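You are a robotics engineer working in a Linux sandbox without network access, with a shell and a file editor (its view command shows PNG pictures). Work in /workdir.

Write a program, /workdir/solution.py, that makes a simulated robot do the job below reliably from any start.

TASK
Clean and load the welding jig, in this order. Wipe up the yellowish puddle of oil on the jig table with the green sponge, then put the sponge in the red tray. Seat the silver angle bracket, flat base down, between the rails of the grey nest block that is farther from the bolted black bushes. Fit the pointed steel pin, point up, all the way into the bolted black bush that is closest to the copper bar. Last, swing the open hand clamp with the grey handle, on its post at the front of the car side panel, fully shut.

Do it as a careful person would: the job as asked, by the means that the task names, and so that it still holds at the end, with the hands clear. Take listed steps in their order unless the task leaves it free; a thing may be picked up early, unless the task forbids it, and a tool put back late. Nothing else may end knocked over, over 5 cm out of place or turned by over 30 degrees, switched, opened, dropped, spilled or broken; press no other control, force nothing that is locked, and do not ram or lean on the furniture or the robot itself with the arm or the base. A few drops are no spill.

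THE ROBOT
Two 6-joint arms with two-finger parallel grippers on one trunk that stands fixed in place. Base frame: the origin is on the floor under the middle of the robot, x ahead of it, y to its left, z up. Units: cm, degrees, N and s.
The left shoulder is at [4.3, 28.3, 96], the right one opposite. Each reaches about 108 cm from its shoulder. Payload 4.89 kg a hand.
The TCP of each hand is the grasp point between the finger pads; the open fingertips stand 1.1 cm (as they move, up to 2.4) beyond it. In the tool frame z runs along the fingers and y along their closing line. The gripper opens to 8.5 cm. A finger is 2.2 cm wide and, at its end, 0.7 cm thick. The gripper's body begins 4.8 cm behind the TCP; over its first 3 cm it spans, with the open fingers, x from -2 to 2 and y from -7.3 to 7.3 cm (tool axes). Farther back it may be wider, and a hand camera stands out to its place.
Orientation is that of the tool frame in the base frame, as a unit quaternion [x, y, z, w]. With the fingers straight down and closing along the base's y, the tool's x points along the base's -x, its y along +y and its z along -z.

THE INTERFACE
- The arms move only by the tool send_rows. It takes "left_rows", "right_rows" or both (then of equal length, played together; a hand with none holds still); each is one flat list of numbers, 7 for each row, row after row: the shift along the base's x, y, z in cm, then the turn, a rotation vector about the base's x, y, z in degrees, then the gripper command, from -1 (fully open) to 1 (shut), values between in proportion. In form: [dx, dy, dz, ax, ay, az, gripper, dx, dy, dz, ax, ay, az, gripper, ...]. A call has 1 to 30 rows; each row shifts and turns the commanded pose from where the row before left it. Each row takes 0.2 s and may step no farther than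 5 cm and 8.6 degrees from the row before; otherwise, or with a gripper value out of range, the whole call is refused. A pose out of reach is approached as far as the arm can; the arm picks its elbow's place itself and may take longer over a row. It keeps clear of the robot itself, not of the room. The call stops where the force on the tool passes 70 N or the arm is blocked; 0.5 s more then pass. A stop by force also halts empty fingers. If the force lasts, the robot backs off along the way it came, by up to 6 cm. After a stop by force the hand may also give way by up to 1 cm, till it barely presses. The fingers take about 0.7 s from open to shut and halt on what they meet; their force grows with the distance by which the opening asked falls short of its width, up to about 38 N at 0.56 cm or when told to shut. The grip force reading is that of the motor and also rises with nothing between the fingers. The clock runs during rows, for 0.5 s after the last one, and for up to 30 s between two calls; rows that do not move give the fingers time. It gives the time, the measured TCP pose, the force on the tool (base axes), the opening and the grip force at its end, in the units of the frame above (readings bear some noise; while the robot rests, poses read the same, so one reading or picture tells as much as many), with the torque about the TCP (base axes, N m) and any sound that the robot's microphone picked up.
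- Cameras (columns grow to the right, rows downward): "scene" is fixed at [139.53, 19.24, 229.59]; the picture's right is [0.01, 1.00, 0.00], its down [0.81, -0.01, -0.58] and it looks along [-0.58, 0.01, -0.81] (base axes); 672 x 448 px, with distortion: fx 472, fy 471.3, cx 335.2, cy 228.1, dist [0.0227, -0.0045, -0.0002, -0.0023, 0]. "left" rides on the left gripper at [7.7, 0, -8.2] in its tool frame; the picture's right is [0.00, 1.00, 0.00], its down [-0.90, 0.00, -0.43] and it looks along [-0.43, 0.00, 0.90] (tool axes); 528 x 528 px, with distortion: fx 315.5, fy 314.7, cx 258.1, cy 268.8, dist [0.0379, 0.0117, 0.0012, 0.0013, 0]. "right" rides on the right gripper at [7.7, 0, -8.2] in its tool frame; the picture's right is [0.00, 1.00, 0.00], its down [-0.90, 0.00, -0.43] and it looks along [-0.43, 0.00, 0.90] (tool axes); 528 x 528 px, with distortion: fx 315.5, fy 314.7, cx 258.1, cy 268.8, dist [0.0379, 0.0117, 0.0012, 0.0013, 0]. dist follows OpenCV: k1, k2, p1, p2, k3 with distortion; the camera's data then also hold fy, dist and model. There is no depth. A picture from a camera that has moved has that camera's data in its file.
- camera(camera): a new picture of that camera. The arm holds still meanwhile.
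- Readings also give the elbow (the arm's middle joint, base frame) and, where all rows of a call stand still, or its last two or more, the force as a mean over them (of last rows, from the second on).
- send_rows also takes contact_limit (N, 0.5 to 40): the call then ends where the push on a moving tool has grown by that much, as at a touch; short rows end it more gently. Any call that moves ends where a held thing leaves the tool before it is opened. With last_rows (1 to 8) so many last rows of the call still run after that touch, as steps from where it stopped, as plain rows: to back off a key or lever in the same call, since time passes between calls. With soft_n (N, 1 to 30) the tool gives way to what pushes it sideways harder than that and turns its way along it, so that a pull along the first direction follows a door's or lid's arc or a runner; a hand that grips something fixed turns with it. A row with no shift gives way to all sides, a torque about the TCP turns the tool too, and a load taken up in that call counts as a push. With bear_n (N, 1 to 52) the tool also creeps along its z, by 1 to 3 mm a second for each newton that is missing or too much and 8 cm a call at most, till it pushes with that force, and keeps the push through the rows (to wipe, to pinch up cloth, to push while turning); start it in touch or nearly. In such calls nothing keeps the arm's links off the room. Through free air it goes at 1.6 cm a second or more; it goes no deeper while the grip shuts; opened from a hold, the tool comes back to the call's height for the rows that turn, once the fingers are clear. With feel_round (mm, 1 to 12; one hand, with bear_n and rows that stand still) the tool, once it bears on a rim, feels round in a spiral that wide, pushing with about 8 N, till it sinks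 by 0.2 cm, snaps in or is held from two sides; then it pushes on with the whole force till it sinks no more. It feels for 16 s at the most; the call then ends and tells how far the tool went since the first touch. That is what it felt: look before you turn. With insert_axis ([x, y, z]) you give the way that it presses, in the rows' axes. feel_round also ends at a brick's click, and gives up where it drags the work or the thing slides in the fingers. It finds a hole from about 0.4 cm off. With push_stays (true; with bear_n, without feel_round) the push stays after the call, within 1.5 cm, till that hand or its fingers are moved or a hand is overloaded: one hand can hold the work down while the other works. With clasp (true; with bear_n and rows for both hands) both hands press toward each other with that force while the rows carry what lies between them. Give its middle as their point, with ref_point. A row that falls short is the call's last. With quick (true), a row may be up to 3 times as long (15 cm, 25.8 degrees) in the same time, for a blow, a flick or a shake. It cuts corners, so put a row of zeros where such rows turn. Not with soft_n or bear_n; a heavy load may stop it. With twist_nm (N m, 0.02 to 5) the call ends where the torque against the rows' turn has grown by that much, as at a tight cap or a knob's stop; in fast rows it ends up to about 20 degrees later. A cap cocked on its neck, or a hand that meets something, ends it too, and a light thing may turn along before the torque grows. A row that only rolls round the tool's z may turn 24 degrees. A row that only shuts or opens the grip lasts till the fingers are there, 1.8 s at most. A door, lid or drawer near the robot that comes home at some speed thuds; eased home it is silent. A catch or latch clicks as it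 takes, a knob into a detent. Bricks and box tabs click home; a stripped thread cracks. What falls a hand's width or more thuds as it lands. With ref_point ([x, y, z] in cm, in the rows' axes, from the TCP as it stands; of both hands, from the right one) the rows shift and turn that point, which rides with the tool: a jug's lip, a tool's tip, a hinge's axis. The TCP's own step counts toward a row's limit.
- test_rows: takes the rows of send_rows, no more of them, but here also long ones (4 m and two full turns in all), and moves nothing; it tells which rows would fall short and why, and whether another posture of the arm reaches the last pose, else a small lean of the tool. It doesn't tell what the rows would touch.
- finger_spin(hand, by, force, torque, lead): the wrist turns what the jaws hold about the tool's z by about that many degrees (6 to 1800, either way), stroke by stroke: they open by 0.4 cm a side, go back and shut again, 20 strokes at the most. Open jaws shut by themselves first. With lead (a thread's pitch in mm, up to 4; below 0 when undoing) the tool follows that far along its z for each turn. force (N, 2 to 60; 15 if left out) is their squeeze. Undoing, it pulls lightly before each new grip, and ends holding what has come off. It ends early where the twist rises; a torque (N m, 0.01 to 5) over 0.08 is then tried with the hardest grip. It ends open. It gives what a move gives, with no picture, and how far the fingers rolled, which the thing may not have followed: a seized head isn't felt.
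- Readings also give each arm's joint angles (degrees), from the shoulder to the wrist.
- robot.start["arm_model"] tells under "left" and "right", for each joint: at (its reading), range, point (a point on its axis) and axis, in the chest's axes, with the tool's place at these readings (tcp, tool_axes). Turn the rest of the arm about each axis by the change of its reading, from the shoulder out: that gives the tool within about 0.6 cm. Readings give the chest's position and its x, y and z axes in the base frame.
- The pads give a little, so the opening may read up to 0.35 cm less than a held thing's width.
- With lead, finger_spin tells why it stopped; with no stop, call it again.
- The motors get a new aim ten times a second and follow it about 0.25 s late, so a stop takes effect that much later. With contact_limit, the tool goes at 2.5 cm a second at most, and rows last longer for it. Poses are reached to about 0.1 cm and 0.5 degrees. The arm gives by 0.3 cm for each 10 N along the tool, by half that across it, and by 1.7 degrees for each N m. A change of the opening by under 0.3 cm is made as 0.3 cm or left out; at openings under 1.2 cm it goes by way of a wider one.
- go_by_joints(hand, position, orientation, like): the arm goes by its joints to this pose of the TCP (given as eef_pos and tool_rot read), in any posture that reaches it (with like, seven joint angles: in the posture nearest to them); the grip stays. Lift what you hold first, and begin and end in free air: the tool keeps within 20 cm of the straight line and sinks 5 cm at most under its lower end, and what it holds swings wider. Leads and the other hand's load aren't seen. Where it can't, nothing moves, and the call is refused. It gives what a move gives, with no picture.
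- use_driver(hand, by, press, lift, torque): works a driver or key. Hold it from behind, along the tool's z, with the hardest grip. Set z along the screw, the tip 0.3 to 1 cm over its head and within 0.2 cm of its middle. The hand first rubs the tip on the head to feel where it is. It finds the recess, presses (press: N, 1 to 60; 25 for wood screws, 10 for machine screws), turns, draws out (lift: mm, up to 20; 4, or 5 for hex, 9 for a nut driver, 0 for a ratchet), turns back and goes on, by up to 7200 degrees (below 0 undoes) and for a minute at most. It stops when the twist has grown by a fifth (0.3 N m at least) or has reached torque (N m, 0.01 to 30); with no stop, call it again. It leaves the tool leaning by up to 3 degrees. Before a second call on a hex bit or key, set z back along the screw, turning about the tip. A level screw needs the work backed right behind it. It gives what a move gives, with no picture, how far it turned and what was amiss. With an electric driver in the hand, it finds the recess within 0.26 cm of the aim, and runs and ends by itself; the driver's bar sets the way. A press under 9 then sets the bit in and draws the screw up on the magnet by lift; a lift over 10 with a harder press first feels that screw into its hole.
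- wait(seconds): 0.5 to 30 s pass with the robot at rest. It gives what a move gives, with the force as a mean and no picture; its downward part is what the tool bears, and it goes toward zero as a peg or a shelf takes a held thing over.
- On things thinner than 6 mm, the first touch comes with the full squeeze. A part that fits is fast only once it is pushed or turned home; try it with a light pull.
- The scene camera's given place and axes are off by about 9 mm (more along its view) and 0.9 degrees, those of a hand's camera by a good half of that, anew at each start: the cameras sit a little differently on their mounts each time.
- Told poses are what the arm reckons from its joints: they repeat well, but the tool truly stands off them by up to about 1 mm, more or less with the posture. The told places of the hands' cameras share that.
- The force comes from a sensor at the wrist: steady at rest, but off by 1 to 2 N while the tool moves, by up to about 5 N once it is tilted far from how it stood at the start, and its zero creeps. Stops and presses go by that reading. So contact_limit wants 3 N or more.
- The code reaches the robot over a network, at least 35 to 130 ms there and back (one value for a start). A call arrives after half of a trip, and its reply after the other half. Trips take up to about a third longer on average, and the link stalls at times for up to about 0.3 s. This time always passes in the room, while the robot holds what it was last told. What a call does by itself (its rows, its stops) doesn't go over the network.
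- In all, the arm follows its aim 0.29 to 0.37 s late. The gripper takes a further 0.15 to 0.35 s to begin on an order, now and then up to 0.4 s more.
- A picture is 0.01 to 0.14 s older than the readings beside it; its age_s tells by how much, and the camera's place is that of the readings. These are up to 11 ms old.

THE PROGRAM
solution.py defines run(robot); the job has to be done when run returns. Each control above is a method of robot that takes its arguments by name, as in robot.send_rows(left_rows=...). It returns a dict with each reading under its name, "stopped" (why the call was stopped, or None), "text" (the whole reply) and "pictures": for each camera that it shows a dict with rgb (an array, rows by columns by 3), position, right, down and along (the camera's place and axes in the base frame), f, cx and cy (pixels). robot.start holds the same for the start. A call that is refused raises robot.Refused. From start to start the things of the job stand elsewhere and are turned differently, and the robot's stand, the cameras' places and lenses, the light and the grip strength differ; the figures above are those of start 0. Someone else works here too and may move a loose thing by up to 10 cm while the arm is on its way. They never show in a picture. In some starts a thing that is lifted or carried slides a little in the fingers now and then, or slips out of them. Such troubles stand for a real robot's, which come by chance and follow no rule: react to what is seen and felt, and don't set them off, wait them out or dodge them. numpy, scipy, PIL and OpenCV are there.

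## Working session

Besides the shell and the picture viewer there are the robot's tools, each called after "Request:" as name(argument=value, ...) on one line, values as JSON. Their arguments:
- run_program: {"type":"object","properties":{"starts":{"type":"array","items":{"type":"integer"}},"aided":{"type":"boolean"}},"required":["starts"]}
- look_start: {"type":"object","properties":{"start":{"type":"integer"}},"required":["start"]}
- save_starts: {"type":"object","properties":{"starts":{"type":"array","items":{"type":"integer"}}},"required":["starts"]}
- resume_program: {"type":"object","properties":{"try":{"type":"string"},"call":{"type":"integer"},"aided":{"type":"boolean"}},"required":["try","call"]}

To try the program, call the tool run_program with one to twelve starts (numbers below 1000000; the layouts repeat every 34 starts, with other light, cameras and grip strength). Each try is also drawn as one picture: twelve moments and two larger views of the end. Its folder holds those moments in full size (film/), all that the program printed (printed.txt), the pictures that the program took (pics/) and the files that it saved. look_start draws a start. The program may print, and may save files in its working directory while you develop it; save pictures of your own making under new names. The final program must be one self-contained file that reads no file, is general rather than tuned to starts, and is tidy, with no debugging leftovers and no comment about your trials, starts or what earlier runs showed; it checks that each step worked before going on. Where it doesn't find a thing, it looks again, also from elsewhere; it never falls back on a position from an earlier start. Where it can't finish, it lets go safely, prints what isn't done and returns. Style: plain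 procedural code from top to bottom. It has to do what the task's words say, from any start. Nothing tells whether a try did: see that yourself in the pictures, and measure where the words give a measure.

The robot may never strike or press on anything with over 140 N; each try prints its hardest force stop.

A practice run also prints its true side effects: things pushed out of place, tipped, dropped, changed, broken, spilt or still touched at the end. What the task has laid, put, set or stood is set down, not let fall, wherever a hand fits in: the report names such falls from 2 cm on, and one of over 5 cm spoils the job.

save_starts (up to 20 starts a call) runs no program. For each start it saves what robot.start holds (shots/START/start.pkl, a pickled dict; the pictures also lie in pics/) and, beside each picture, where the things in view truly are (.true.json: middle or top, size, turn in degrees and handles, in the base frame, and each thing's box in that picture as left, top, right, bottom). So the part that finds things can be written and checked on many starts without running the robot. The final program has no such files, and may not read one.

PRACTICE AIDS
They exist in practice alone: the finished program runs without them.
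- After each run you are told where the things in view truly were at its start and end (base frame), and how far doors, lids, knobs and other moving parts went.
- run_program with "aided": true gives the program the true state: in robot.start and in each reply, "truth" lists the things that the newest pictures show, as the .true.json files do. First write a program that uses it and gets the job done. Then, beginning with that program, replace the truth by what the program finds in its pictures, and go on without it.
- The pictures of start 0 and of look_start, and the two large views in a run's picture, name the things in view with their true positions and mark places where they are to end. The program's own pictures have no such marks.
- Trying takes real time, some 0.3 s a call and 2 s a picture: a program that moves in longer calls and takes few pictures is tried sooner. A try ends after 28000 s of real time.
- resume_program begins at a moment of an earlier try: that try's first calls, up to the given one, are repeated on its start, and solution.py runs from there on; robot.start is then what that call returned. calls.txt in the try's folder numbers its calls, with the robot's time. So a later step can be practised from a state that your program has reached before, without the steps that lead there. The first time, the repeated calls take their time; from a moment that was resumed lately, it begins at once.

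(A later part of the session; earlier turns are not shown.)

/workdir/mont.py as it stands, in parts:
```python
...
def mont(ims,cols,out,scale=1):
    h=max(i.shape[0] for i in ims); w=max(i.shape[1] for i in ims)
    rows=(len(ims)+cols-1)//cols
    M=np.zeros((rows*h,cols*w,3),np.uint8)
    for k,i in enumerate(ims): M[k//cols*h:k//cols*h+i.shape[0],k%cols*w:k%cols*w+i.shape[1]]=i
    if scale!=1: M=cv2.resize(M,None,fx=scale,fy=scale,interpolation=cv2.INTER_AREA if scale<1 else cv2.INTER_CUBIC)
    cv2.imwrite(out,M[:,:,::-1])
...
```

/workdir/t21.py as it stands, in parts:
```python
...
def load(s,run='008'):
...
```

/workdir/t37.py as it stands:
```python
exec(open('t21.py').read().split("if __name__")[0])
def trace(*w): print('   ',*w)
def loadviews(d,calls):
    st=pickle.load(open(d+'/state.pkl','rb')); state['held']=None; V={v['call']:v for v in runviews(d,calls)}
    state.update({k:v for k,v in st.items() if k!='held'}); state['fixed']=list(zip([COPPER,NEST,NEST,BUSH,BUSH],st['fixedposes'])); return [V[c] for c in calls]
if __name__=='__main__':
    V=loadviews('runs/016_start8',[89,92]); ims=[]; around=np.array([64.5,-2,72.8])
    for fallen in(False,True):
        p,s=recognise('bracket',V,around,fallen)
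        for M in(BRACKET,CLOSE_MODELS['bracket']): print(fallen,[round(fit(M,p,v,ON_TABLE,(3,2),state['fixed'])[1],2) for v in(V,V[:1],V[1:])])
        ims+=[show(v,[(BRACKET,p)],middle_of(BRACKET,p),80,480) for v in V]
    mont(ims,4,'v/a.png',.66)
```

```bash
cd /workdir && python3 - <<'E' | cut -c1-220
import pickle,numpy as np
np.set_printoptions(precision=2,suppress=True)
log=pickle.load(open('runs/019_start96/log.pkl','rb'))
for i in range(390,398):
    k,kw,r=log[i]
    if 'right_eef_pos' in r:
        rows=np.reshape(kw['right_rows'],(-1,7)); print(i,len(rows),rows.sum(0)[:3],np.array(r['right_eef_pos']),r['right_gripper_width'],np.array(r['right_contact_force']),r['right_moment'],r['right_elbow'],r['stopped'])
    else: print(i,k)
E
cat > t53.py <<'E'
exec(open('t37.py').read().split("if __name__=='__main__':\n    V=load")[0])
V=loadviews('runs/019_start96',[385,388,392])+loadviews('runs/019_start68',[113,116,131])
mont([v['rgb'].astype(np.uint8) for v in V][:6],3,'v/a.png',.8)
E
python3 t53.py
```

```text
390 9 [  7.39  -7.95 -13.45] [ 57.38 -88.79  81.43] 2.99 [ 0.8 -1.9 -1.3] [0.35, 0.25, -0.03] [29.02, -73.81, 112.53] None
391 1 [0. 0. 0.] [ 57.45 -88.91  81.37] 2.99 [ 0.8 -1.6 -0.9] [0.29, 0.22, 0.0] [28.99, -73.81, 112.31] None
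392 camera
393 3 [ 0.09  0.02 -4.25] [ 57.53 -88.86  77.08] 2.99 [ 1.4 -1.3 -0.9] [0.26, 0.28, 0.07] [29.69, -74.31, 110.41] None
394 1 [-0.31 -0.03  0.  ] [ 57.18 -88.9   77.12] 2.99 [ 0.6 -1.8 -1.3] [0.34, 0.22, -0.05] [29.5, -74.19, 110.79] None
395 8 [ 0.   0.  -3.5] [ 57.16 -88.83  74.31] 2.99 [ 0.6 -1.5  0. ] [0.31, 0.25, -0.02] [29.69, -74.52, 109.59] stopped in row 8 (right hand): the force on the tool changed by as much as was asked; the commanded pose now
396 2 [0. 0. 3.] [ 57.19 -88.87  77.35] 2.99 [ 1.3 -1.6 -1.8] [0.36, 0.32, 0.03] [29.38, -74.1, 110.99] None
397 3 [0.   0.   6.17] [ 57.18 -88.82  83.45] 2.99 [ 0.3 -2.  -1.8] [0.4, 0.22, -0.09] [28.99, -73.51, 112.91] None
```

```bash
cd /workdir && ls && wc -l src/*.py && cat src/00_head.py src/10_models.py src/11_things.py
```

```text
__pycache__
dev
dv.py
dvv.py
e1.py
e2.py
e3.py
e4.py
e5.py
e6.py
e7.py
e8.py
e9.py
ed.py
final.py
lg.sh
ls1.py
m1.npy
mk.sh
mkexp.py
mont.py
ms.py
off.py
pics
runs
shots
sm.sh
solution.py
src
src_v1
src_v2
src_v3
start0
t1.py
t10.py
t11.py
t12.py
t13.py
t14.py
t15.py
t16.py
t17.py
t18.py
t19.py
t2.py
t20.py
t21.py
t22.py
t23.py
t24.py
t25.py
t26.py
t27.py
t28.py
t29.py
t3.py
t30.py
t31.py
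t32.py
t33.py
t34.py
t35.py
t36.py
t37.py
t4.py
t40.py
t41.py
t42.py
t43.py
t44.py
t45.py
t46.py
t47.py
t48.py
t49.py
t5.py
t50.py
t51.py
t52.py
t53.py
t6.py
t7.py
t8.py
t9.py
v
vw.py
  106 src/00_head.py
   55 src/10_models.py
   78 src/11_things.py
  161 src/20_vision.py
   74 src/21_colour.py
   53 src/22_scan.py
  263 src/30_arm.py
  158 src/40_survey.py
  182 src/50_find.py
  178 src/60_handle.py
   80 src/65_grips.py
  155 src/70_wipe.py
  108 src/75_parts.py
  131 src/80_clamp.py
   58 src/90_run.py
 1840 total
"""Clean and load the welding jig: wipe the oil, seat the bracket, fit the pin, shut the clamp.

Lengths are in cm, angles in degrees, places in the robot's base frame. A pose is a pair
(position, rotation matrix). Things are found by fitting the edges of simple solid models
to the camera pictures.
"""
import itertools

import cv2
import numpy as np
from scipy.optimize import least_squares
from scipy.spatial import ConvexHull
from scipy.spatial.transform import Rotation

X, Y, Z = np.eye(3)
FINGERS_DOWN = np.diag([-1.0, 1.0, -1.0])
CAMERA_ON_TOOL = np.array([7.7, 0.0, -8.2])
CAMERA_TILT = 25.5
HAND_BALLS = np.array([[0, 0, -24.2, 6], [0, 0, -12, 4.5], [*CAMERA_ON_TOOL, 2.5],
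                       [0, 4, -5.5, 3.5], [0, -4, -5.5, 3.5], [0, 4, -0.5, 2.2], [0, -4, -0.5, 2.2]])
FULL_OPENING = 8.5
CRUISING_HEIGHT = 12.5
ATTEMPTS = 10

state = {}


class Trouble(Exception):
    """A step cannot be finished."""


class Mishap(Trouble):
    """A thing has been moved or has slipped out of the fingers, so the attempt begins anew."""


# ---------------------------------------------------------------- geometry

def unit(vector):
    return np.asarray(vector, float) / np.linalg.norm(vector)


def flat(vector):
    return np.array([vector[0], vector[1], 0.0])


def at_height(point, height):
    return np.array([point[0], point[1], height], float)


def turn(vector):
    """Rotation matrix of a rotation vector in degrees."""
    return cv2.Rodrigues(np.radians(np.asarray(vector, float)))[0]


def turn_vector(matrix):
    return Rotation.from_matrix(matrix).as_rotvec(degrees=True)


def heading(vector):
    return np.degrees(np.arctan2(vector[1], vector[0]))


def direction(angle):
    return turn(angle * Z)[:, 0]


def angle_between(a, b):
    return np.degrees(np.arccos(np.clip(unit(a) @ unit(b), -1, 1)))


def wrap(angle, period=360):
    return (angle + period / 2) % period - period / 2


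def swing(a, b):
    """Smallest rotation that takes direction a to direction b."""
    axis = np.cross(a, b)
    return turn(axis / (np.linalg.norm(axis) + 1e-12) * angle_between(a, b))


def compose(a, b):
    return a[0] + a[1] @ b[0], a[1] @ b[1]


def invert(pose):
    return -pose[1].T @ pose[0], pose[1].T


def placed(points, pose):
    return points @ pose[1].T + pose[0]


def shifted(pose, shift):
    return pose[0] + shift, pose[1]


def tool_turn(yaw, lean=0.0, lean_toward=None):
    """Tool pointing down with its camera looking along yaw, then leant toward a heading."""
    toward = direction(yaw if lean_toward is None else lean_toward)
    return turn(np.cross(toward, Z) * lean) @ turn(yaw * Z) @ FINGERS_DOWN


def fingertip_reach(opening):
    """How far the fingertips stand beyond the TCP at this opening."""
    return np.sqrt(32.66 - (opening / 2 - 0.55) ** 2) - 3.255


# ---------------------------------------------------------------- solid models

def box(xs, ys, zs):
    return np.array(list(itertools.product(xs, ys, zs)), float)


def lathe(profile, centre=(0, 0), sides=24, phase=0):
    """Solid of revolution about z from (radius, height) pairs."""
    angles = np.radians(phase + np.arange(sides) * 360 / sides)
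    return np.array([[centre[0] + r * np.cos(a), centre[1] + r * np.sin(a), z]
                     for r, z in profile for a in angles])


def make_model(solids, spacing=0.3):
    """Sample the edges of convex solids, each with its tangent and the two faces that meet there."""
    samples, hulls = [], []
    for corners in solids:
        hull = ConvexHull(corners)
        faces = hull.equations
        hulls.append(np.unique(faces.round(5), axis=0))
        for face, neighbours in enumerate(hull.neighbors):
            for k, other in enumerate(neighbours):
                if other < face or faces[face, :3] @ faces[other, :3] > 0.9999:
                    continue
                a, b = corners[np.delete(hull.simplices[face], k)]
                length = np.linalg.norm(b - a)
                count = max(1, round(length / spacing))
                samples += [[*(a + (b - a) * (i + 0.5) / count), *unit(b - a), *faces[face], *faces[other],
                             length / count] for i in range(count)]
    samples = np.array(samples)
    return dict(points=samples[:, :3], tangents=samples[:, 3:6], face_a=samples[:, 6:10],
                face_b=samples[:, 10:14], lengths=samples[:, 14], hulls=hulls, corners=np.vstack(solids),
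                crease=np.sum(samples[:, 6:9] * samples[:, 10:13], axis=1) < 0.75)


def hidden(model, points, eye):
    """Which points lie behind the model as seen from eye (all in the model's frame)."""
    result = np.zeros(len(points), bool)
    for faces in model["hulls"]:
        near = points @ faces[:, :3].T + faces[:, 3] + 0.01
        rate = faces[:, :3] @ eye + faces[:, 3] + 0.01 - near
        crossing = -near / np.where(np.abs(rate) < 1e-9, 1e-9, rate)
        enters = np.where(rate < 0, crossing, 0).max(axis=1)
        leaves = np.where(rate >= 0, crossing, 1).min(axis=1)
        result |= enters < leaves
    return result


def visible_edges(model, eye):
    front_a = model["face_a"][:, :3] @ eye + model["face_a"][:, 3] > 0
    front_b = model["face_b"][:, :3] @ eye + model["face_b"][:, 3] > 0
    index = np.flatnonzero((front_a != front_b) | (front_a & model["crease"]))
    return index[~hidden(model, model["points"][index], eye)]


def nest_model():
    """Origin at the blue dot on the floor of the pocket, x along the pocket."""
    solids = [box((-5.91, 5.91), (-5.03, 5.03), (-NEST_HEIGHT, 0)), lathe([(0.6, 0), (0.6, 0.05)])]
    for side in (-1, 1):
        solids.append(box((side * 4.13, side * 5.55), (-2.93, 2.93), (0, RAIL_HEIGHT)))
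        solids.append(box((-2.84, 2.84), (side * 2.8, side * 4.14), (0, RAIL_HEIGHT)))
        solids += [lathe([(0.53, 0), (0.53, 0.48)], (side * 4.9, y), 12) for y in (-4.02, 4.02)]
    return make_model(solids)


def bracket_model():
    """Origin in the middle of the underside, x along the wall, the wall at +y."""
    solids = [box((-4, 4), (-2.5, 2.5), (0, 0.3)), box((-4, 4), (2.33, 2.5), (0.3, 3.6))]
    for side in (-1, 1):
        solids.append(np.array([[side * x, y, z] for x in (3.83, 4.04) for y, z in ((-1.06, 0.3), (2.33, 0.3), (2.33, 3.2))]))
        solids.append(lathe([(0.75, 0.3), (0.75, 0.82)], (side * 2, -0.24), 6, -15))
        solids.append(lathe([(0.38, 0.82), (0.38, 0.84)], (side * 2, -0.24), 6, -15))
    return make_model(solids, 0.2)


def without_long_edges(model):
    """The model less its edges along x, which are rounded on the bracket and too soft for close work."""
    keep = np.abs(model["tangents"][:, 0]) < 0.999
    return {key: value if key in ("hulls", "corners") else value[keep] for key, value in model.items()}


def pin_model():
    """Origin in the middle of the foot, z toward the point."""
    return make_model([lathe([(0.78, 0), (0.78, 3.1)]), lathe([(1.28, 3.1), (1.28, 3.6)]),
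                       lathe([(0.9, 3.6), (0.9, 6.45), (0.3, 8.03)])], 0.2)


def bush_model():
    """Origin on the table, y through the two bolts."""
    return make_model([lathe([(1.97, 0), (1.97, BUSH_HEIGHT)]), lathe([(0.88, BUSH_HEIGHT), (0.88, BUSH_HEIGHT + 0.02)]),
                       box((-0.92, 0.92), (-3.42, 3.42), (0, 0.6))]
                      + [lathe([(0.45, 0.6), (0.45, 1.0)], (0, y), 12) for y in (-2.75, 2.75)])


def sponge_model():
    rounded = [(0.3 + 0.6 * np.sin(angle), 1.7 + side * (1.1 + 0.6 * np.cos(angle)))
               for angle in np.radians([0, 30, 60, 90]) for side in (-1, 1)]
    return make_model([np.vstack([lathe(rounded, (x, y), 12) for x in (-3.94, 3.94) for y in (-2.4, 2.4)])], 0.5)


def tray_model():
    solids = [box((-10, 10), (-5, 5), (0, TRAY_FLOOR))]
    for side in (-1, 1):
        solids.append(box((-10, 10), (side * 4.7, side * 5), (TRAY_FLOOR, TRAY_HEIGHT)))
        solids.append(box((side * 9.7, side * 10), (-4.7, 4.7), (TRAY_FLOOR, TRAY_HEIGHT)))
        solids.append(box((side * 10, side * 10.6), (-4, 4), (2.4, 2.8)))
    return make_model(solids, 0.7)


def clamp_model():
    """The swinging part: origin on the pivot, z along the hinge, x along the handle; shutting turns x toward y."""
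    grip = lathe([(0.85, 9.1), (1.42, 9.9), (1.42, 18.05), (1.05, 18.9), (0.4, 19.25)], sides=16)[:, [2, 0, 1]]
    stem = lathe([(0.8, 3), (0.8, 9.1)], sides=16)[:, [2, 0, 1]]
    lever = np.array([[x, y, z] for z in (-1.3, 1.3)
                      for x, y in ((2.5, -2.5), (2.5, 2.4), (11.65, -2.5), (19.45, -0.55), (19.45, 2.4))])
    pad = box((15.15, 18.95), (2.4, 4.85), (-1.5, 1.5))
    solids = [grip, stem, lever @ turn(68.8 * Z).T, pad @ turn(68.8 * Z).T]
    for side in (-1, 1):
        solids.append(lathe([(3.85, side * 1.65), (3.85, side * 2.95)]))
        solids.append(lathe([(1.6, side * 2.95), (1.6, side * 4.3)], sides=12))
    return make_model(solids, 0.6)


NEST_HEIGHT, RAIL_HEIGHT, BUSH_HEIGHT, TRAY_HEIGHT, TRAY_FLOOR = 3.0, 1.2, 3.0, 3.0, 0.3
HANDLE_OPEN, HANDLE_SHUT = 34.0, 109.0
NEST, BRACKET, PIN, BUSH = nest_model(), bracket_model(), pin_model(), bush_model()
SPONGE, TRAY, CLAMP = sponge_model(), tray_model(), clamp_model()
COPPER = make_model([box((-7.5, 7.5), (-2.5, 2.5), (0, 2.5))], 0.7)
BACK_OF_JIG = make_model([box((-150, 150), (14, 100), (20, 50))], 100)
CLAMP_POST = make_model([box((-5, 5), (-8, 14), (-47, 4))], 100)
MODELS = {"tray": TRAY, "sponge": SPONGE, "bracket": BRACKET, "pin": PIN}
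CLOSE_MODELS = {"bracket": without_long_edges(BRACKET), "pin": PIN}
```

```bash
cd /workdir && cat src/20_vision.py src/21_colour.py src/22_scan.py
```

```text
# ---------------------------------------------------------------- cameras

def make_view(name, picture):
    """A picture with its camera's data and the maps that the edge search needs."""
    left, _, right = np.linalg.svd(np.array([picture["right"], picture["down"], picture["along"]]).T)
    rgb = np.asarray(picture["rgb"], np.float32)
    smooth = cv2.GaussianBlur(np.sqrt(rgb + 12) * 24, (0, 0), 0.8)
    slopes = np.dstack([cv2.Sobel(smooth, cv2.CV_32F, 1, 0, ksize=1), cv2.Sobel(smooth, cv2.CV_32F, 0, 1, ksize=1)]) / 2
    return dict(name=name, rgb=rgb, slopes=slopes, told=(np.array(picture["position"], float), left @ right),
                focal=np.array([picture["f"], picture.get("fy", picture["f"])]),
                centre=np.array([picture["cx"], picture["cy"]]),
                dist=np.array(picture.get("dist", np.zeros(5)), float),
                clear=np.ones(rgb.shape[:2], np.uint8))


def camera_pose(view, mount=None):
    """The told pose of the camera, corrected by the measured error of its mount."""
    mount = state["mounts"][view["name"]] if mount is None else mount
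    return compose(view["told"], (mount[:3], turn(mount[3:])))


def project(view, points, mount=None):
    eye, axes = camera_pose(view, mount)
    local = (np.asarray(points) - eye) @ axes
    depth = np.maximum(local[..., 2], 0.1)
    x, y = np.clip(local[..., 0] / depth, -3, 3), np.clip(local[..., 1] / depth, -3, 3)
    k1, k2, p1, p2, k3 = view["dist"]
    r2 = np.minimum(x * x + y * y, 2.5)
    radial = 1 + r2 * (k1 + r2 * (k2 + r2 * k3))
    return np.stack([x * radial + 2 * p1 * x * y + p2 * (r2 + 2 * x * x),
                     y * radial + p1 * (r2 + 2 * y * y) + 2 * p2 * x * y], axis=-1) * view["focal"] + view["centre"]


def rays(view, pixels):
    eye, axes = camera_pose(view)
    ideal = (np.reshape(pixels, (-1, 1, 2)) - view["centre"]) / view["focal"]
    ideal = cv2.undistortPoints(ideal, np.eye(3), view["dist"]).reshape(-1, 2)
    along = np.c_[ideal, np.ones(len(ideal))] @ axes.T
    return eye, along / np.linalg.norm(along, axis=1, keepdims=True)


def on_level(view, pixels, height):
    eye, along = rays(view, pixels)
    return eye + along * (height - eye[2]) / np.minimum(along[:, 2:], -1e-3)


def sample(image, pixels):
    """Image values at an array (rows by columns by 2) of pixel places; zero outside."""
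    return cv2.remap(image, pixels.astype(np.float32), None, cv2.INTER_LINEAR)


def in_sight(view, points):
    pixels = project(view, np.atleast_2d(points))
    return sample(view["clear"], pixels[None])[0] > 0


def cover(view, corners, margin=5):
    """Mark the part of a picture that a convex solid hides."""
    outline = cv2.convexHull(project(view, corners).round().astype(np.int32))
    cv2.fillConvexPoly(view["clear"], outline, 0)
    cv2.polylines(view["clear"], [outline], True, 0, margin)


def cover_gripper(view, tool, opening):
    half, tip = opening / 2, fingertip_reach(opening)
    solids = [box((-2, 2), (-3.8, 3.8), (-7.5, -4.8))]
    for side in (-1, 1):
        solids.append(box((-1.1, 1.1), (side * half, side * (half + 0.75)), (tip - 3.8, tip)))
        solids.append(box((-1.4, 1.4), (side * (half + 0.3), side * (half + 1.5)), (tip - 5.5, tip - 2.2)))
        solids.append(np.vstack([box((-1.9, 1.9), (side * half, side * (half + 2.8)), (tip - 4.6, tip - 5.5)),
                                 box((-1.9, 1.9), (side * 0.9, side * 6.5), (-8.0,))]))
    for corners in solids:
        cover(view, corners @ tool[1].T + tool[0])
    view["clear"][:3] = view["clear"][-3:] = view["clear"][:, :3] = view["clear"][:, -3:] = 0


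# ---------------------------------------------------------------- fitting models to edges

def outline(model, pose, view, others=()):
    """Visible edge samples of a placed model: model points, pixels, image normals and weights."""
    eye = camera_pose(view)[0]
    index = visible_edges(model, (eye - pose[0]) @ pose[1])
    world = model["points"][index] @ pose[1].T + pose[0]
    keep = np.ones(len(index), bool) if view["clear"] is None or not len(index) else in_sight(view, world)
    for other, (place, axes) in others:
        keep &= ~hidden(other, (world - place) @ axes, (eye - place) @ axes)
    index, world = index[keep], world[keep]
    pixels = project(view, world)
    along = (project(view, world + 0.05 * model["tangents"][index] @ pose[1].T) - pixels) / 0.05
    scale = np.linalg.norm(along, axis=1) + 1e-9
    normals = np.c_[-along[:, 1], along[:, 0]] / scale[:, None]
    return model["points"][index], pixels, normals, scale * model["lengths"][index]


def edge_strength(view, pixels, normals):
    """Contrast across the normals, less the contrast along them, at pixels (samples by steps by 2)."""
    tangents = np.c_[normals[:, 1], -normals[:, 0]]
    slopes = sum(np.dstack([sample(view["slopes"][..., k:k + 3], pixels + shift * tangents[:, None]) for k in (0, 3)])
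                 for shift in (-1.3, 0, 1.3)) / 3
    across = slopes[..., :3] * normals[:, None, :1] + slopes[..., 3:] * normals[:, None, 1:]
    along = slopes[..., :3] * tangents[:, None, :1] + slopes[..., 3:] * tangents[:, None, 1:]
    return np.sqrt(np.mean(across ** 2, axis=2)), np.sqrt(np.mean(along ** 2, axis=2))


def match_edges(view, pixels, normals, reach):
    """Distance along each normal to the likeliest edge in the picture, and how clear that edge is (0 to 1)."""
    steps = np.arange(-reach - 1, reach + 1.01, 0.5)
    across, along = edge_strength(view, pixels[:, None] + steps[:, None] * normals[:, None], normals)
    clarity = np.clip((across - 1.5 * along - 0.5) / (across + 3), 0, 1)
    peaks = (across[:, 1:-1] >= across[:, :-2]) & (across[:, 1:-1] > across[:, 2:])
    merit = peaks * clarity[:, 1:-1] * np.exp(-0.5 * (steps[1:-1] / (0.7 * reach)) ** 2)
    rows, best = np.arange(len(pixels)), merit.argmax(axis=1) + 1
    before, peak, after = across[rows, best - 1], across[rows, best], across[rows, best + 1]
    fine = np.clip(0.5 * (after - before) / np.maximum(2 * peak - before - after, 1e-6), -0.5, 0.5)
    return steps[best] + 0.5 * fine, clarity[rows, best] * (merit.max(axis=1) > 0)


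def fit(model, pose, views, freedom, reaches=(6, 4, 3, 2, 2), others=()):
    """Refine a pose on the edges in the views; returns it with the share of its outline that was found.

    Each row of freedom is a way in which the pose may change (shift and turn, base axes).
    """
    freedom = np.array(freedom, float)
    score = 0.0
    for reach in reaches:
        slopes, gaps, weights, lengths = [], [], [], []
        for view in views:
            points, pixels, normals, length = outline(model, pose, view, others)
            if len(points) < 5:
                continue
            gap, clarity = match_edges(view, pixels, normals, reach)
            arms = points @ pose[1].T
            moves = [way[:3] + np.cross(np.radians(way[3:]), arms) for way in freedom]
            slopes.append(np.array([np.sum((project(view, pose[0] + arms + 0.01 * move) - pixels) * normals, axis=1)
                                    for move in moves]).T / 0.01)
            gaps.append(gap), weights.append(clarity), lengths.append(length)
        if not gaps:
            return pose, 0.0
        slopes, gaps, weights, lengths = map(np.concatenate, (slopes, gaps, weights, lengths))
        step = np.zeros(len(freedom))
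        for _ in range(6):
            trust = weights * lengths / (1 + ((gaps - slopes @ step) / (0.3 * reach)) ** 2)
            step = np.linalg.solve(slopes.T @ (slopes * trust[:, None]) + 2 * np.eye(len(step)),
                                   slopes.T @ (trust * gaps))
        change = step @ freedom
        pose = pose[0] + change[:3], turn(change[3:]) @ pose[1]
        found = np.minimum(2 * weights, 1) * np.exp(-0.5 * (gaps - slopes @ step) ** 2)
        score = found @ lengths / (lengths.sum() + 30)
    return pose, score


def best_of(results):
    return max(results, key=lambda result: result[1])


SLIDING = np.eye(6)[[0, 1]]
SHIFTING = np.eye(6)[[0, 1, 2]]
ON_TABLE = np.eye(6)[[0, 1, 5]]
LEVEL = np.eye(6)[[0, 1, 2, 5]]
ANY_WAY = np.eye(6)


# ---------------------------------------------------------------- colours

def tints(view):
    """Redness, blueness and brightness of each pixel, as logarithms relative to the pale background."""
    if "tints" not in view:
        levels = np.log(cv2.GaussianBlur(view["rgb"], (0, 0), 0.8) + 8)
        maps = np.dstack([levels[..., 0] - levels[..., 1], levels[..., 2] - levels[..., 1], levels[..., 1]])
        seen = maps[view["clear"] > 0]
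        low, high = np.percentile(seen[:, 2], (45, 85))
        view["tints"] = maps - np.median(seen[(seen[:, 2] >= low) & (seen[:, 2] <= high)], axis=0)
    return view["tints"]


def colour_mask(view, colour):
    red, blue, bright = np.moveaxis(tints(view), 2, 0)
    if colour == "green":
        mask = (red < -0.2) & (blue < -0.3) & (bright < -0.2)
    elif colour == "red":
        mask = (red > 0.95) & (blue > -0.75)
    elif colour == "copper":
        mask = (red > 0.33) & (red < 0.95) & (blue < -0.18) & (blue > -0.8) & (bright > -1.0)
    elif colour == "cyan":
        mask = (red < -0.42) & (blue > 0) & (bright > -0.45)
    else:
        mask = (bright < -1.0) & (np.abs(red) < 0.5) & (np.abs(blue) < 0.4)
    return (mask & (view["clear"] > 0)).astype(np.uint8)


def blobs(view, colour, least=20):
    """Patches of a colour, largest first, each with its border and whether it is wholly in sight."""
    borders, _ = cv2.findContours(cv2.morphologyEx(colour_mask(view, colour), cv2.MORPH_CLOSE, np.ones((3, 3))),
                                  cv2.RETR_EXTERNAL, cv2.CHAIN_APPROX_NONE)
    inner = cv2.erode(view["clear"], np.ones((5, 5)), borderValue=0)
    found = []
    for border in borders:
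        moments, border = cv2.moments(border), border[:, 0]
        if moments["m00"] >= least:
            found.append(dict(area=moments["m00"], border=border.astype(float),
                              middle=np.array([moments["m10"], moments["m01"]]) / moments["m00"],
                              whole=inner[border[:, 1], border[:, 0]].all()))
    return sorted(found, key=lambda blob: -blob["area"])


def meeting_point(sightings):
    """The point nearest to the rays of (view, pixel) pairs, and how far the worst ray misses it."""
    lines = [rays(view, pixel) for view, pixel in sightings]
    across = [np.eye(3) - np.outer(along, along) for _, along in lines]
    point = np.linalg.lstsq(sum(across), sum(m @ eye for m, (eye, _) in zip(across, lines)), rcond=None)[0]
    return point, max(np.linalg.norm(m @ (point - eye)) for m, (eye, _) in zip(across, lines))


def spot_in_space(views, colour, area):
    """Where two cameras agree on a patch of this colour and of about this area (cm2)."""
    best, place = 3.0, None
    for first, second in itertools.combinations(views, 2):
        for a, b in itertools.product(blobs(first, colour)[:6], blobs(second, colour)[:6]):
            sightings = [(first, a["middle"]), (second, b["middle"])]
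            point, miss = meeting_point(sightings)
            offsets = [point - view["told"][0] for view in (first, second)]
            sizes = [blob["area"] * (np.linalg.norm(offset) / view["focal"][0]) ** 2
                     for view, blob, offset in zip((first, second), (a, b), offsets)]
            cost = (0.5 * miss + np.abs(np.log(np.array(sizes) / area)).sum() + 10 / (1 + angle_between(*offsets))
                    + 0.7 * (not a["whole"]) + 0.7 * (not b["whole"]))
            if cost < best and offsets[0][2] < 0 and offsets[1][2] < 0 and np.linalg.norm(point[:2]) < 130:
                best, place = cost, point
    return place


def lay_patch(view, blob, height):
    """Centre, heading, length and width of the rectangle around a patch that lies at this height."""
    centre, (a, b), angle = cv2.minAreaRect(on_level(view, blob["border"], height)[:, :2].astype(np.float32))
    return at_height(centre, height), angle + 90 * (b > a), max(a, b), min(a, b)


# ---------------------------------------------------------------- searching for a model

def edge_maps(view, slack):
    """For 8 edge directions: how well an edge within slack pixels of each pixel fits that direction."""
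    if ("edges", slack) not in view:
        maps = []
        for angle in np.arange(8) * np.pi / 8:
            along_x, along_y = view["slopes"][..., :3], view["slopes"][..., 3:]
            across = np.sqrt(np.mean((along_x * np.cos(angle) + along_y * np.sin(angle)) ** 2, axis=2))
            along = np.sqrt(np.mean((along_y * np.cos(angle) - along_x * np.sin(angle)) ** 2, axis=2))
            clarity = cv2.blur(np.clip((across - 1.2 * along - 0.8) / (across + 2), 0, 1).astype(np.float32), (3, 3))
            maps.append(cv2.dilate(clarity, cv2.getStructuringElement(cv2.MORPH_ELLIPSE, (2 * slack + 1,) * 2)))
        maps = np.array(maps)
        view["edges", slack] = np.where(view["clear"] > 0, maps - 0.7 * maps.mean(axis=0), 0).astype(np.float32)
    return view["edges", slack]


def scan(model, pose, views, shifts, step):
    """How well the model's outline lies on edges for each of the shifts (a grid of this step) from pose."""
    total = np.zeros(len(shifts), np.float32)
    for view in views:
        points, _, normals, lengths = outline(model, pose, dict(view, clear=None))
        if len(points) < 5:
            continue
        chosen = np.searchsorted(np.cumsum(lengths), (np.arange(70) + 0.5) / 70 * lengths.sum())
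        world = points[chosen] @ pose[1].T + pose[0]
        pixels = project(view, world)
        rates = np.stack([project(view, world + axis) - project(view, world - axis) for axis in np.eye(3)], axis=1) / 2
        slack = int(np.clip(0.6 * step * view["focal"][0] / np.linalg.norm(pose[0] - view["told"][0]), 1, 6))
        maps = edge_maps(view, slack)
        bins = np.round(np.arctan2(normals[chosen, 1], normals[chosen, 0]) * 8 / np.pi).astype(int) % 8
        places = (pixels[:, None] + shifts @ rates + 0.5).astype(np.int32)
        total += maps[bins[:, None], np.clip(places[..., 1], 0, maps.shape[1] - 1),
                      np.clip(places[..., 0], 0, maps.shape[2] - 1)].mean(axis=0)
    return total / len(views)


def grid(step, *halves):
    return np.array(list(itertools.product(*[np.arange(-int(half / step), int(half / step) + 1) * step
                                             for half in halves])), float)


def search(model, guesses, views, shifts, step, freedom, keep=6, allowed=lambda pose: True):
    """Scan round each guessed pose and refine the best hits; returns (pose, score) pairs, best first."""
    hits = []
    for guess in guesses:
        scores = scan(model, guess, views, shifts, step)
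        hits.append((scores.max(), shifted(guess, shifts[scores.argmax()])))
    hits = [pose for _, pose in sorted(hits, key=lambda hit: -hit[0]) if allowed(pose)][:keep]
    results = [fit(model, pose, views, freedom) for pose in hits]
    return sorted([result for result in results if allowed(result[0])], key=lambda result: -result[1])
```

```bash
cd /workdir && cat src/30_arm.py src/40_survey.py
```

```text
# ---------------------------------------------------------------- the arms' reach

def read_arm(start, hand):
    """The six moving joints of an arm in the base frame, from the robot's own model."""
    model = start["arm_model"][hand]
    chest, axes = np.array(start["chest position"]), np.array(start["chest axes"])
    moving = [k for k, (low, high) in enumerate(model["range"]) if high > low]
    return dict(moving=moving, at=np.array(model["at"])[moving], limits=np.array(model["range"])[moving],
                points=np.array(model["point"])[moving] @ axes + chest,
                axes=np.array([unit(model["axis"][k]) for k in moving]) @ axes,
                tool=(np.array(model["tcp"]) @ axes + chest,
                      Rotation.from_matrix((np.array(model["tool_axes"]) @ axes).T).as_matrix()))


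def arm_chain(hand, joints):
    """Tool pose, joint places and joint axes at these joint angles."""
    arm = state["arms"][hand]
    moved, points, axes = (np.zeros(3), np.eye(3)), [], []
    for point, axis, change in zip(arm["points"], arm["axes"], joints - arm["at"]):
        points.append(moved[0] + moved[1] @ point)
        axes.append(moved[1] @ axis)
        rotation = turn(axis * change)
        moved = compose(moved, (point - rotation @ point, rotation))
    return compose(moved, arm["tool"]), np.array(points), np.array(axes)


def solve_arm(hand, pose, joints):
    """Joint angles near the given ones that reach pose, with the joints' places; None if there are none."""
    for _ in range(15):
        tool, points, axes = arm_chain(hand, joints)
        error = np.r_[pose[0] - tool[0], 20 * cv2.Rodrigues(pose[1] @ tool[1].T)[0].ravel()]
        if np.linalg.norm(error) < 0.1:
            return joints, points
        rates = np.c_[np.cross(axes, tool[0] - points), 20 * axes]
        step = np.degrees(np.linalg.solve(rates @ rates.T + 0.5 * np.eye(6), rates @ error))
        joints = joints + step * min(1, 20 / np.abs(step).max())
    return None


def joint_ease(hand, joints):
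    """Degrees to the nearest joint limit, to the stretched elbow or to the straight wrist."""
    limits = state["arms"][hand]["limits"]
    return min((joints - limits[:, 0]).min(), (limits[:, 1] - joints).min(), joints[2] - 12,
               abs(wrap(joints[4], 180)) - 10)


def gap_to(obstacles, points):
    """Distance (a lower bound) from each point to the nearest of the placed models."""
    gaps = np.full(len(points), 99.0)
    for model, (place, axes) in obstacles:
        local = (points - place) @ axes
        for faces in model["hulls"]:
            gaps = np.minimum(gaps, (local @ faces[:, :3].T + faces[:, 3]).max(axis=1))
    return gaps


def arm_balls(pose, joint_places):
    """Centres and radii of balls round the forearm, the wrist and the camera; the last four are the fingers."""
    centres = np.vstack([np.linspace(joint_places[2], joint_places[3], 5), joint_places[4:], placed(HAND_BALLS[:, :3], pose)])
    return centres, np.r_[np.full(7, 6.0), HAND_BALLS[:, 3]]


def room_gap(balls, other_arm):
    """Least distance from an arm to the table, the posts, the car panel and the other arm."""
    centres, radii = balls
    to_room = np.minimum(centres[:, 2] - state["table"], gap_to(state["room"], centres)) - radii
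    to_arm = np.linalg.norm(centres[:, None] - other_arm[0], axis=2) - radii[:, None] - other_arm[1]
    return min(to_room[:-4].min(), to_arm.min() - 2)


def between(start, goal, step=4.0, other_way=False):
    """Poses along the straight line to goal, with the tool's lean and its spin blended separately."""
    leans, spins = [], []
    for _, axes in (start, goal):
        lean = swing(-Z, axes[:, 2])
        leans.append(turn_vector(lean))
        spins.append(heading((lean.T @ axes @ FINGERS_DOWN)[:, 0]))
    spin = wrap(spins[1] - spins[0])
    spin -= 360 * np.sign(spin) * other_way
    count = int(max(np.linalg.norm(goal[0] - start[0]) / step,
                    (abs(spin) + np.linalg.norm(leans[1] - leans[0])) / 7.5)) + 1
    return [(start[0] + (goal[0] - start[0]) * share,
             turn(leans[0] + (leans[1] - leans[0]) * share) @ turn((spins[0] + spin * share) * Z) @ FINGERS_DOWN)
            for share in np.arange(1, count + 1) / count]


def follow(hand, poses, joints):
    """The arm's least ease along these poses (below zero: it cannot go there) and its last joint angles."""
    other = "left" if hand == "right" else "right"
    ease, other_arm = 99.0, arm_balls(*arm_chain(other, joint_angles(other))[:2])
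    for pose in poses:
        solved = solve_arm(hand, pose, joints)
        if solved is None:
            return -99.0, joints
        joints = solved[0]
        here = min(joint_ease(hand, joints), 8 * room_gap(arm_balls(pose, solved[1]), other_arm))
        ease = min(ease, here)
        if here < -5:
            break
    return ease, joints


def plan(hand, stops, step=4.0):
    """A path from where the hand is through the stops, with its ease at and after the first stop."""
    pose, joints, path, least = state["aims"][hand], joint_angles(hand), [], 99.0
    for number, stop in enumerate(stops):
        for other_way in (False, True):
            leg = between(pose, stop, step, other_way)
            ease, reached = follow(hand, leg, joints)
            if ease > -5 or angle_between(pose[1][:, 0], stop[1][:, 0]) < 5:
                break
        if number == 0 and ease > -5:
            ease = follow(hand, [stop], reached)[0]
        pose, joints, path, least = stop, reached, path + leg, min(least, ease)
        if least < 0:
            break
    return path, least


def rows_along(hand, path):
    rows = []
    for before, after in zip([state["aims"][hand]] + path, path):
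        rows += [*(after[0] - before[0]), *turn_vector(after[1] @ before[1].T), state["grips"][hand]]
    return {hand + "_rows": [float(value) for value in rows]}


def robot_allows(hand, path):
    """Ask the robot whether the arm keeps clear of its own body along a path."""
    picks = np.unique(np.linspace(0, len(path) - 1, 30).round().astype(int))
    try:
        return "fall short" not in state["robot"].test_rows(**rows_along(hand, [path[k] for k in picks]))["text"]
    except state["robot"].Refused:
        return False


def easiest(hand, options, enough=15):
    """Of several lists of stops, in order of liking, the first that is easy for the arm, else the easiest."""
    harder = []
    for stops in options:
        path, ease = plan(hand, stops, 8.0)
        if ease >= enough and robot_allows(hand, path):
            return stops
        if 0 < ease < enough:
            harder.append((ease, stops, path))
    for _, stops, path in sorted(harder, key=lambda option: -option[0]):
        if robot_allows(hand, path):
            return stops
    return None


# ---------------------------------------------------------------- moving

def note(reply):
    state["readings"].update(reply)
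    state["heard"] += [line for line in reply["text"].splitlines() if line.startswith("heard")]
    return reply


def tool_pose(hand):
    readings = state["readings"]
    return np.array(readings[hand + "_eef_pos"]), Rotation.from_quat(readings[hand + "_tool_rot"]).as_matrix()


def held_pose(hand):
    return compose(tool_pose(hand), state["grasp"])


def joint_angles(hand):
    return np.array(state["readings"][hand + "_joint angles"])[state["arms"][hand]["moving"]]


def opening(hand):
    return state["readings"][hand + "_gripper_width"]


def tool_force(hand):
    return np.array(state["readings"][hand + "_contact_force"])


def send(hand, path, **options):
    """Play a list of poses; returns why the hand stopped on the way, or None."""
    for first in range(0, len(path), 30):
        part, start = path[first:first + 30], state["aims"][hand]
        reply = note(state["robot"].send_rows(**rows_along(hand, part), **options))
        stopped = reply["stopped"] or ("out of reach" if "out of reach" in reply["text"] else None)
        measured, state["aims"][hand] = tool_pose(hand), part[-1]
        if stopped and "row's line" in stopped and np.allclose(start[1], part[-1][1], atol=1e-3):
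            line = unit(part[-1][0] - start[0])
            state["aims"][hand] = shifted(start, line * (line @ (measured[0] - start[0])))
        elif stopped or "bear_n" in options or "soft_n" in options:
            state["aims"][hand] = measured
        if stopped and "left the tool" in stopped:
            raise Mishap("the held thing slipped out")
        if stopped:
            return stopped
    return None


def move(hand, goal, step=3.0, **options):
    """A short straight move; returns why the hand stopped on the way, or None."""
    return send(hand, between(state["aims"][hand], goal, step), **options)


def travel(hand, *stops, step=4.0):
    """A free move through the stops, which has to be within reach and has to arrive."""
    path, ease = plan(hand, stops, step)
    if ease < -5:
        raise Trouble("a place is out of the arm's reach")
    stopped = send(hand, path)
    if stopped:
        raise Trouble(f"the {hand} hand did not arrive: {stopped}")


def set_opening(hand, width):
    state["grips"][hand] = float(np.clip(1 - 2 * width / FULL_OPENING, -1, 1))
    send(hand, [state["aims"][hand]])


def view_of(name, picture):
    view = make_view(name, picture)
    if name in state["arms"]:
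        cover_gripper(view, tool_pose(name), opening(name))
        if state["held"] == "sponge":
            cover(view, placed(SPONGE["corners"], held_pose(name)), 15)
    return view


def look(name):
    """A new picture, with the parts that the gripper hides marked."""
    return view_of(name, state["robot"].camera(camera=name)["pictures"][name])


def looking_pose(target, axes, distance, ahead=-12.0):
    """Tool pose that shows target from this distance, ahead degrees below the middle of the picture."""
    angle = np.radians(CAMERA_TILT + ahead)
    return target - axes @ (CAMERA_ON_TOOL + distance * np.array([-np.sin(angle), 0, np.cos(angle)])), axes


def outward(hand, point):
    """Heading from the arm's foot to a point."""
    return heading(point - state["arms"][hand]["points"][0])


def rise(hand, height):
    here = state["aims"][hand]
    if here[0][2] < height - 0.1:
        move(hand, (at_height(here[0], height), here[1]))


def look_at(hand, target, distance, yaw, lean=0, ahead=-12.0):
    """Take a picture of target from the reachable pose that is nearest to this yaw and lean."""
    rise(hand, state["table"] + CRUISING_HEIGHT - 2)
    options = []
    for more, twist in sorted(itertools.product((0, 15, 30, 45), (0, 25, -25, 50, -50)), key=lambda o: o[0] + abs(o[1])):
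        pose = looking_pose(target, tool_turn(yaw + twist, lean + more, outward(hand, target)), distance, ahead)
        options.append([(at_height(pose[0], max(pose[0][2], state["table"] + CRUISING_HEIGHT)), pose[1])])
    stops = easiest(hand, options, 8)
    if stops is None:
        raise Trouble("no reachable place to look from")
    travel(hand, *stops)
    return look(hand)


# ---------------------------------------------------------------- the survey

def first_look(views):
    """Rough places of the sponge and the tray, from the pictures of all cameras."""
    for hand, twist in ((None, 0), ("right", 0), ("left", 0), ("right", 45), ("left", -45), ("right", -90), ("left", 90)):
        if hand:
            place, axes = state["aims"][hand]
            travel(hand, (place + Z * (twist == 0), turn(twist * Z) @ axes))
            views = views + [look(hand)] + [look("scene")] * (twist == 0)
        sponge, tray = spot_in_space(views, "green", 62), spot_in_space(views, "red", 210)
        if sponge is not None and tray is not None and abs(sponge[2] - tray[2]) < 10:
            return sponge, tray
    raise Trouble("the sponge and the tray are not in sight")


def overview(hand, ends, back):
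    """Pictures from high above the front strip of the table, between two of its places."""
    return [look_at(hand, at_height(place + 12 * direction(back), state["table"]), 46, back, 0, -10) for place in ends]


def blue_dots(view):
    """Pixels of the small blue dots, to a fraction of a pixel."""
    dots = []
    redness = tints(view)[..., 0]
    for blob in blobs(view, "cyan", 3):
        if blob["whole"] and blob["area"] < 900:
            patch = cv2.circle(np.zeros(redness.shape, np.uint8), blob["middle"].round().astype(int).tolist(),
                               int(np.sqrt(blob["area"]) + 3), 1, -1) > 0
            depth = np.clip((np.percentile(redness[patch], 70) - redness[patch]) / np.ptp(redness[patch]) - 0.25, 0, 0.4)
            dots.append(np.average(np.argwhere(patch), axis=0, weights=depth + 1e-9)[::-1])
    return dots


def find_nests(views):
    """Both nest blocks, by the blue dots in their pockets."""
    points = []
    for first, second in itertools.combinations(views, 2):
        for a, b in itertools.product(blue_dots(first), blue_dots(second)):
            point, miss = meeting_point([(first, a), (second, b)])
            if miss < 1.0 and abs(point[2] - state["table"] - NEST_HEIGHT) < 8 \
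                    and all(np.linalg.norm(point - other) > 8 for other in points):
                points.append(point)
    return points


def calibrate(hand, views, dots):
    """Find the error of the hand camera's mount, and the dots' true places, from many views of the dots."""
    sightings = [(view, k, pixel) for view in views for pixel in blue_dots(view) for k, dot in enumerate(dots)
                 if np.linalg.norm(on_level(view, pixel, dot[2])[0] - dot) < 4]

    def misfit(values):
        places = values[6:].reshape(-1, 3)
        errors = [(project(view, places[k], values[:6]) - pixel) * np.linalg.norm(places[k] - view["told"][0])
                  / view["focal"][0] / 0.04 for view, k, pixel in sightings]
        return np.r_[np.ravel(errors), values[:6] / 0.5, (places[0, 2] - places[1, 2]) / 0.05]

    result = least_squares(misfit, np.r_[state["mounts"][hand], np.ravel(dots)], loss="soft_l1", f_scale=2)
    state["mounts"][hand] = result.x[:6]
    dots = result.x[6:].reshape(-1, 3)
    state["table"] = dots[:, 2].mean() - NEST_HEIGHT - 0.05
    return dots, len(sightings), np.median(np.abs(result.fun)) * 0.04


def away_from_robot(a, b):
    """Heading, square to the line through two places, that leads away from the robot."""
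    square = np.cross(b - a, Z)
    return heading(square * np.sign(square @ a))


def fit_nest(dot, views):
    near = [view for view in views if in_sight(view, dot)[0]]
    guesses = [(dot - 0.05 * Z, turn(yaw * Z)) for yaw in range(0, 180, 6)]
    return search(NEST, guesses, near, grid(0.4, 0, 0, 0), 0.4, ON_TABLE, keep=3)[0]


def find_copper(views):
    for view in views:
        for blob in blobs(view, "copper", 200):
            centre, yaw, length, width = lay_patch(view, blob, state["table"] + 2.5)
            if blob["whole"] and 12 < length < 20 and 3.5 < width < 9:
                return fit(COPPER, (at_height(centre, state["table"]), turn(yaw * Z)), [view], ON_TABLE, (9, 6, 3))[0]
    return None


def find_bushes(views, middle):
    """The black bushes that are bolted to the table, found among the dark patches."""
    places, bushes = [], []
    for view in views:
        dark = cv2.distanceTransform(cv2.morphologyEx(colour_mask(view, "black"), cv2.MORPH_CLOSE, np.ones((3, 3))),
                                     cv2.DIST_L2, 5)
        for pixel in np.argwhere((dark > 5) & (dark == cv2.dilate(dark, np.ones((15, 15))))):
            place = on_level(view, pixel[::-1], state["table"] + 2)[0]
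            distance = np.linalg.norm(place - view["told"][0])
            if distance < 75 and -35 < (place - middle) @ direction(state["back"]) < 12 \
                    and 1.3 < dark[tuple(pixel)] * distance / view["focal"][0] < 3.0 \
                    and all(np.linalg.norm(place - other) > 2.5 for other in places):
                places.append(place)
    for place in places:
        near = sorted([view for view in views if in_sight(view, place)[0]],
                      key=lambda view: np.linalg.norm(place - view["told"][0]))[:3]
        guesses = [(at_height(place, state["table"]), turn(yaw * Z)) for yaw in range(0, 180, 15)]
        pose, score = search(BUSH, guesses, near, grid(0.25, 2, 2, 0), 0.25, ON_TABLE, keep=3)[0]
        if score > 0.45 and all(np.linalg.norm(pose[0] - other[0]) > 3 for other in bushes):
            bushes.append(pose)
    return bushes


def survey(first_views):
    """Find the fixed parts of the jig and calibrate the camera of the hand that works on the table."""
    sponge, tray = first_look(first_views)
    state["table"] = sponge[2] - 2
    hand = min(state["arms"], key=lambda name: np.linalg.norm(state["arms"][name]["points"][0] - sponge))
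    back, along = away_from_robot(sponge, tray), unit(flat(sponge - tray))
    views = overview(hand, [(sponge + tray) / 2, sponge + 8 * along], back)
    dots = find_nests(views)
    for place in (sponge - 10 * along, sponge + 22 * along, tray):
        if len(dots) < 2:
            views += overview(hand, [place], back)
            dots = find_nests(views)
    if len(dots) != 2:
        raise Trouble("the two nest blocks were not found")

    state["table"] = np.mean(dots, axis=0)[2] - NEST_HEIGHT
    back = away_from_robot(*dots)
    dots.sort(key=lambda dot: np.linalg.norm(dot - state["arms"][hand]["points"][0]))
    state["room"] = [(BACK_OF_JIG, (at_height(dots[0], state["table"]), turn((back - 90) * Z)))]
    close = [look_at(hand, dots[k], distance, back + twist, lean, ahead) for k, distance, twist, lean, ahead in (
        (1, 24, 0, 25, -20), (1, 23, -80, 0, -10), (0, 24, -150, 20, 0), (0, 22, 0, 35, -5), (0, 24, 60, 0, -22))]
    dots, count, error = calibrate(hand, views + close, dots)
    trace("calibration", state["mounts"][hand], dots.ravel(), count, error)
    if count < 6 or error > 0.1:
        raise Trouble("the hand camera could not be calibrated")
    state["back"] = away_from_robot(*dots)
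    nests = [fit_nest(dot, close)[0] for dot in dots]

    views += close
    middle, along = dots.mean(axis=0), unit(dots[1] - dots[0])
    for place in (middle, dots[1] + 16 * along, dots[0] - 16 * along, dots[1] + 30 * along):
        views.append(look_at(hand, at_height(place, state["table"]), 36, state["back"], 10))
        copper, bushes = find_copper(views), find_bushes(views, middle)
        if copper is not None and len(bushes) >= 2:
            break
    if copper is None or not bushes:
        raise Trouble("the copper bar or the bushes were not found")
    bushes.sort(key=lambda bush: np.linalg.norm(bush[0] - copper[0]))
    nests.sort(key=lambda nest: -min(np.linalg.norm(nest[0] - bush[0]) for bush in bushes))
    state["fixed"] = [(COPPER, copper)] + [(NEST, nest) for nest in nests] + [(BUSH, bush) for bush in bushes]
    state["strip"] = [at_height(middle - 20 * direction(state["back"]) + shift * along, state["table"])
                      for shift in (-32, 0, 28)]
    state["front"] = at_height(middle + 11 * direction(state["back"]), state["table"] + 46)
    state["things"] = {"sponge": (sponge, np.eye(3)), "tray": (tray, np.eye(3))}
    for name in MODELS:
        found = recognise(name, views[:2])
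        if found:
            state["things"][name] = found
    return hand, nests[0], bushes[0], views[:2]
```

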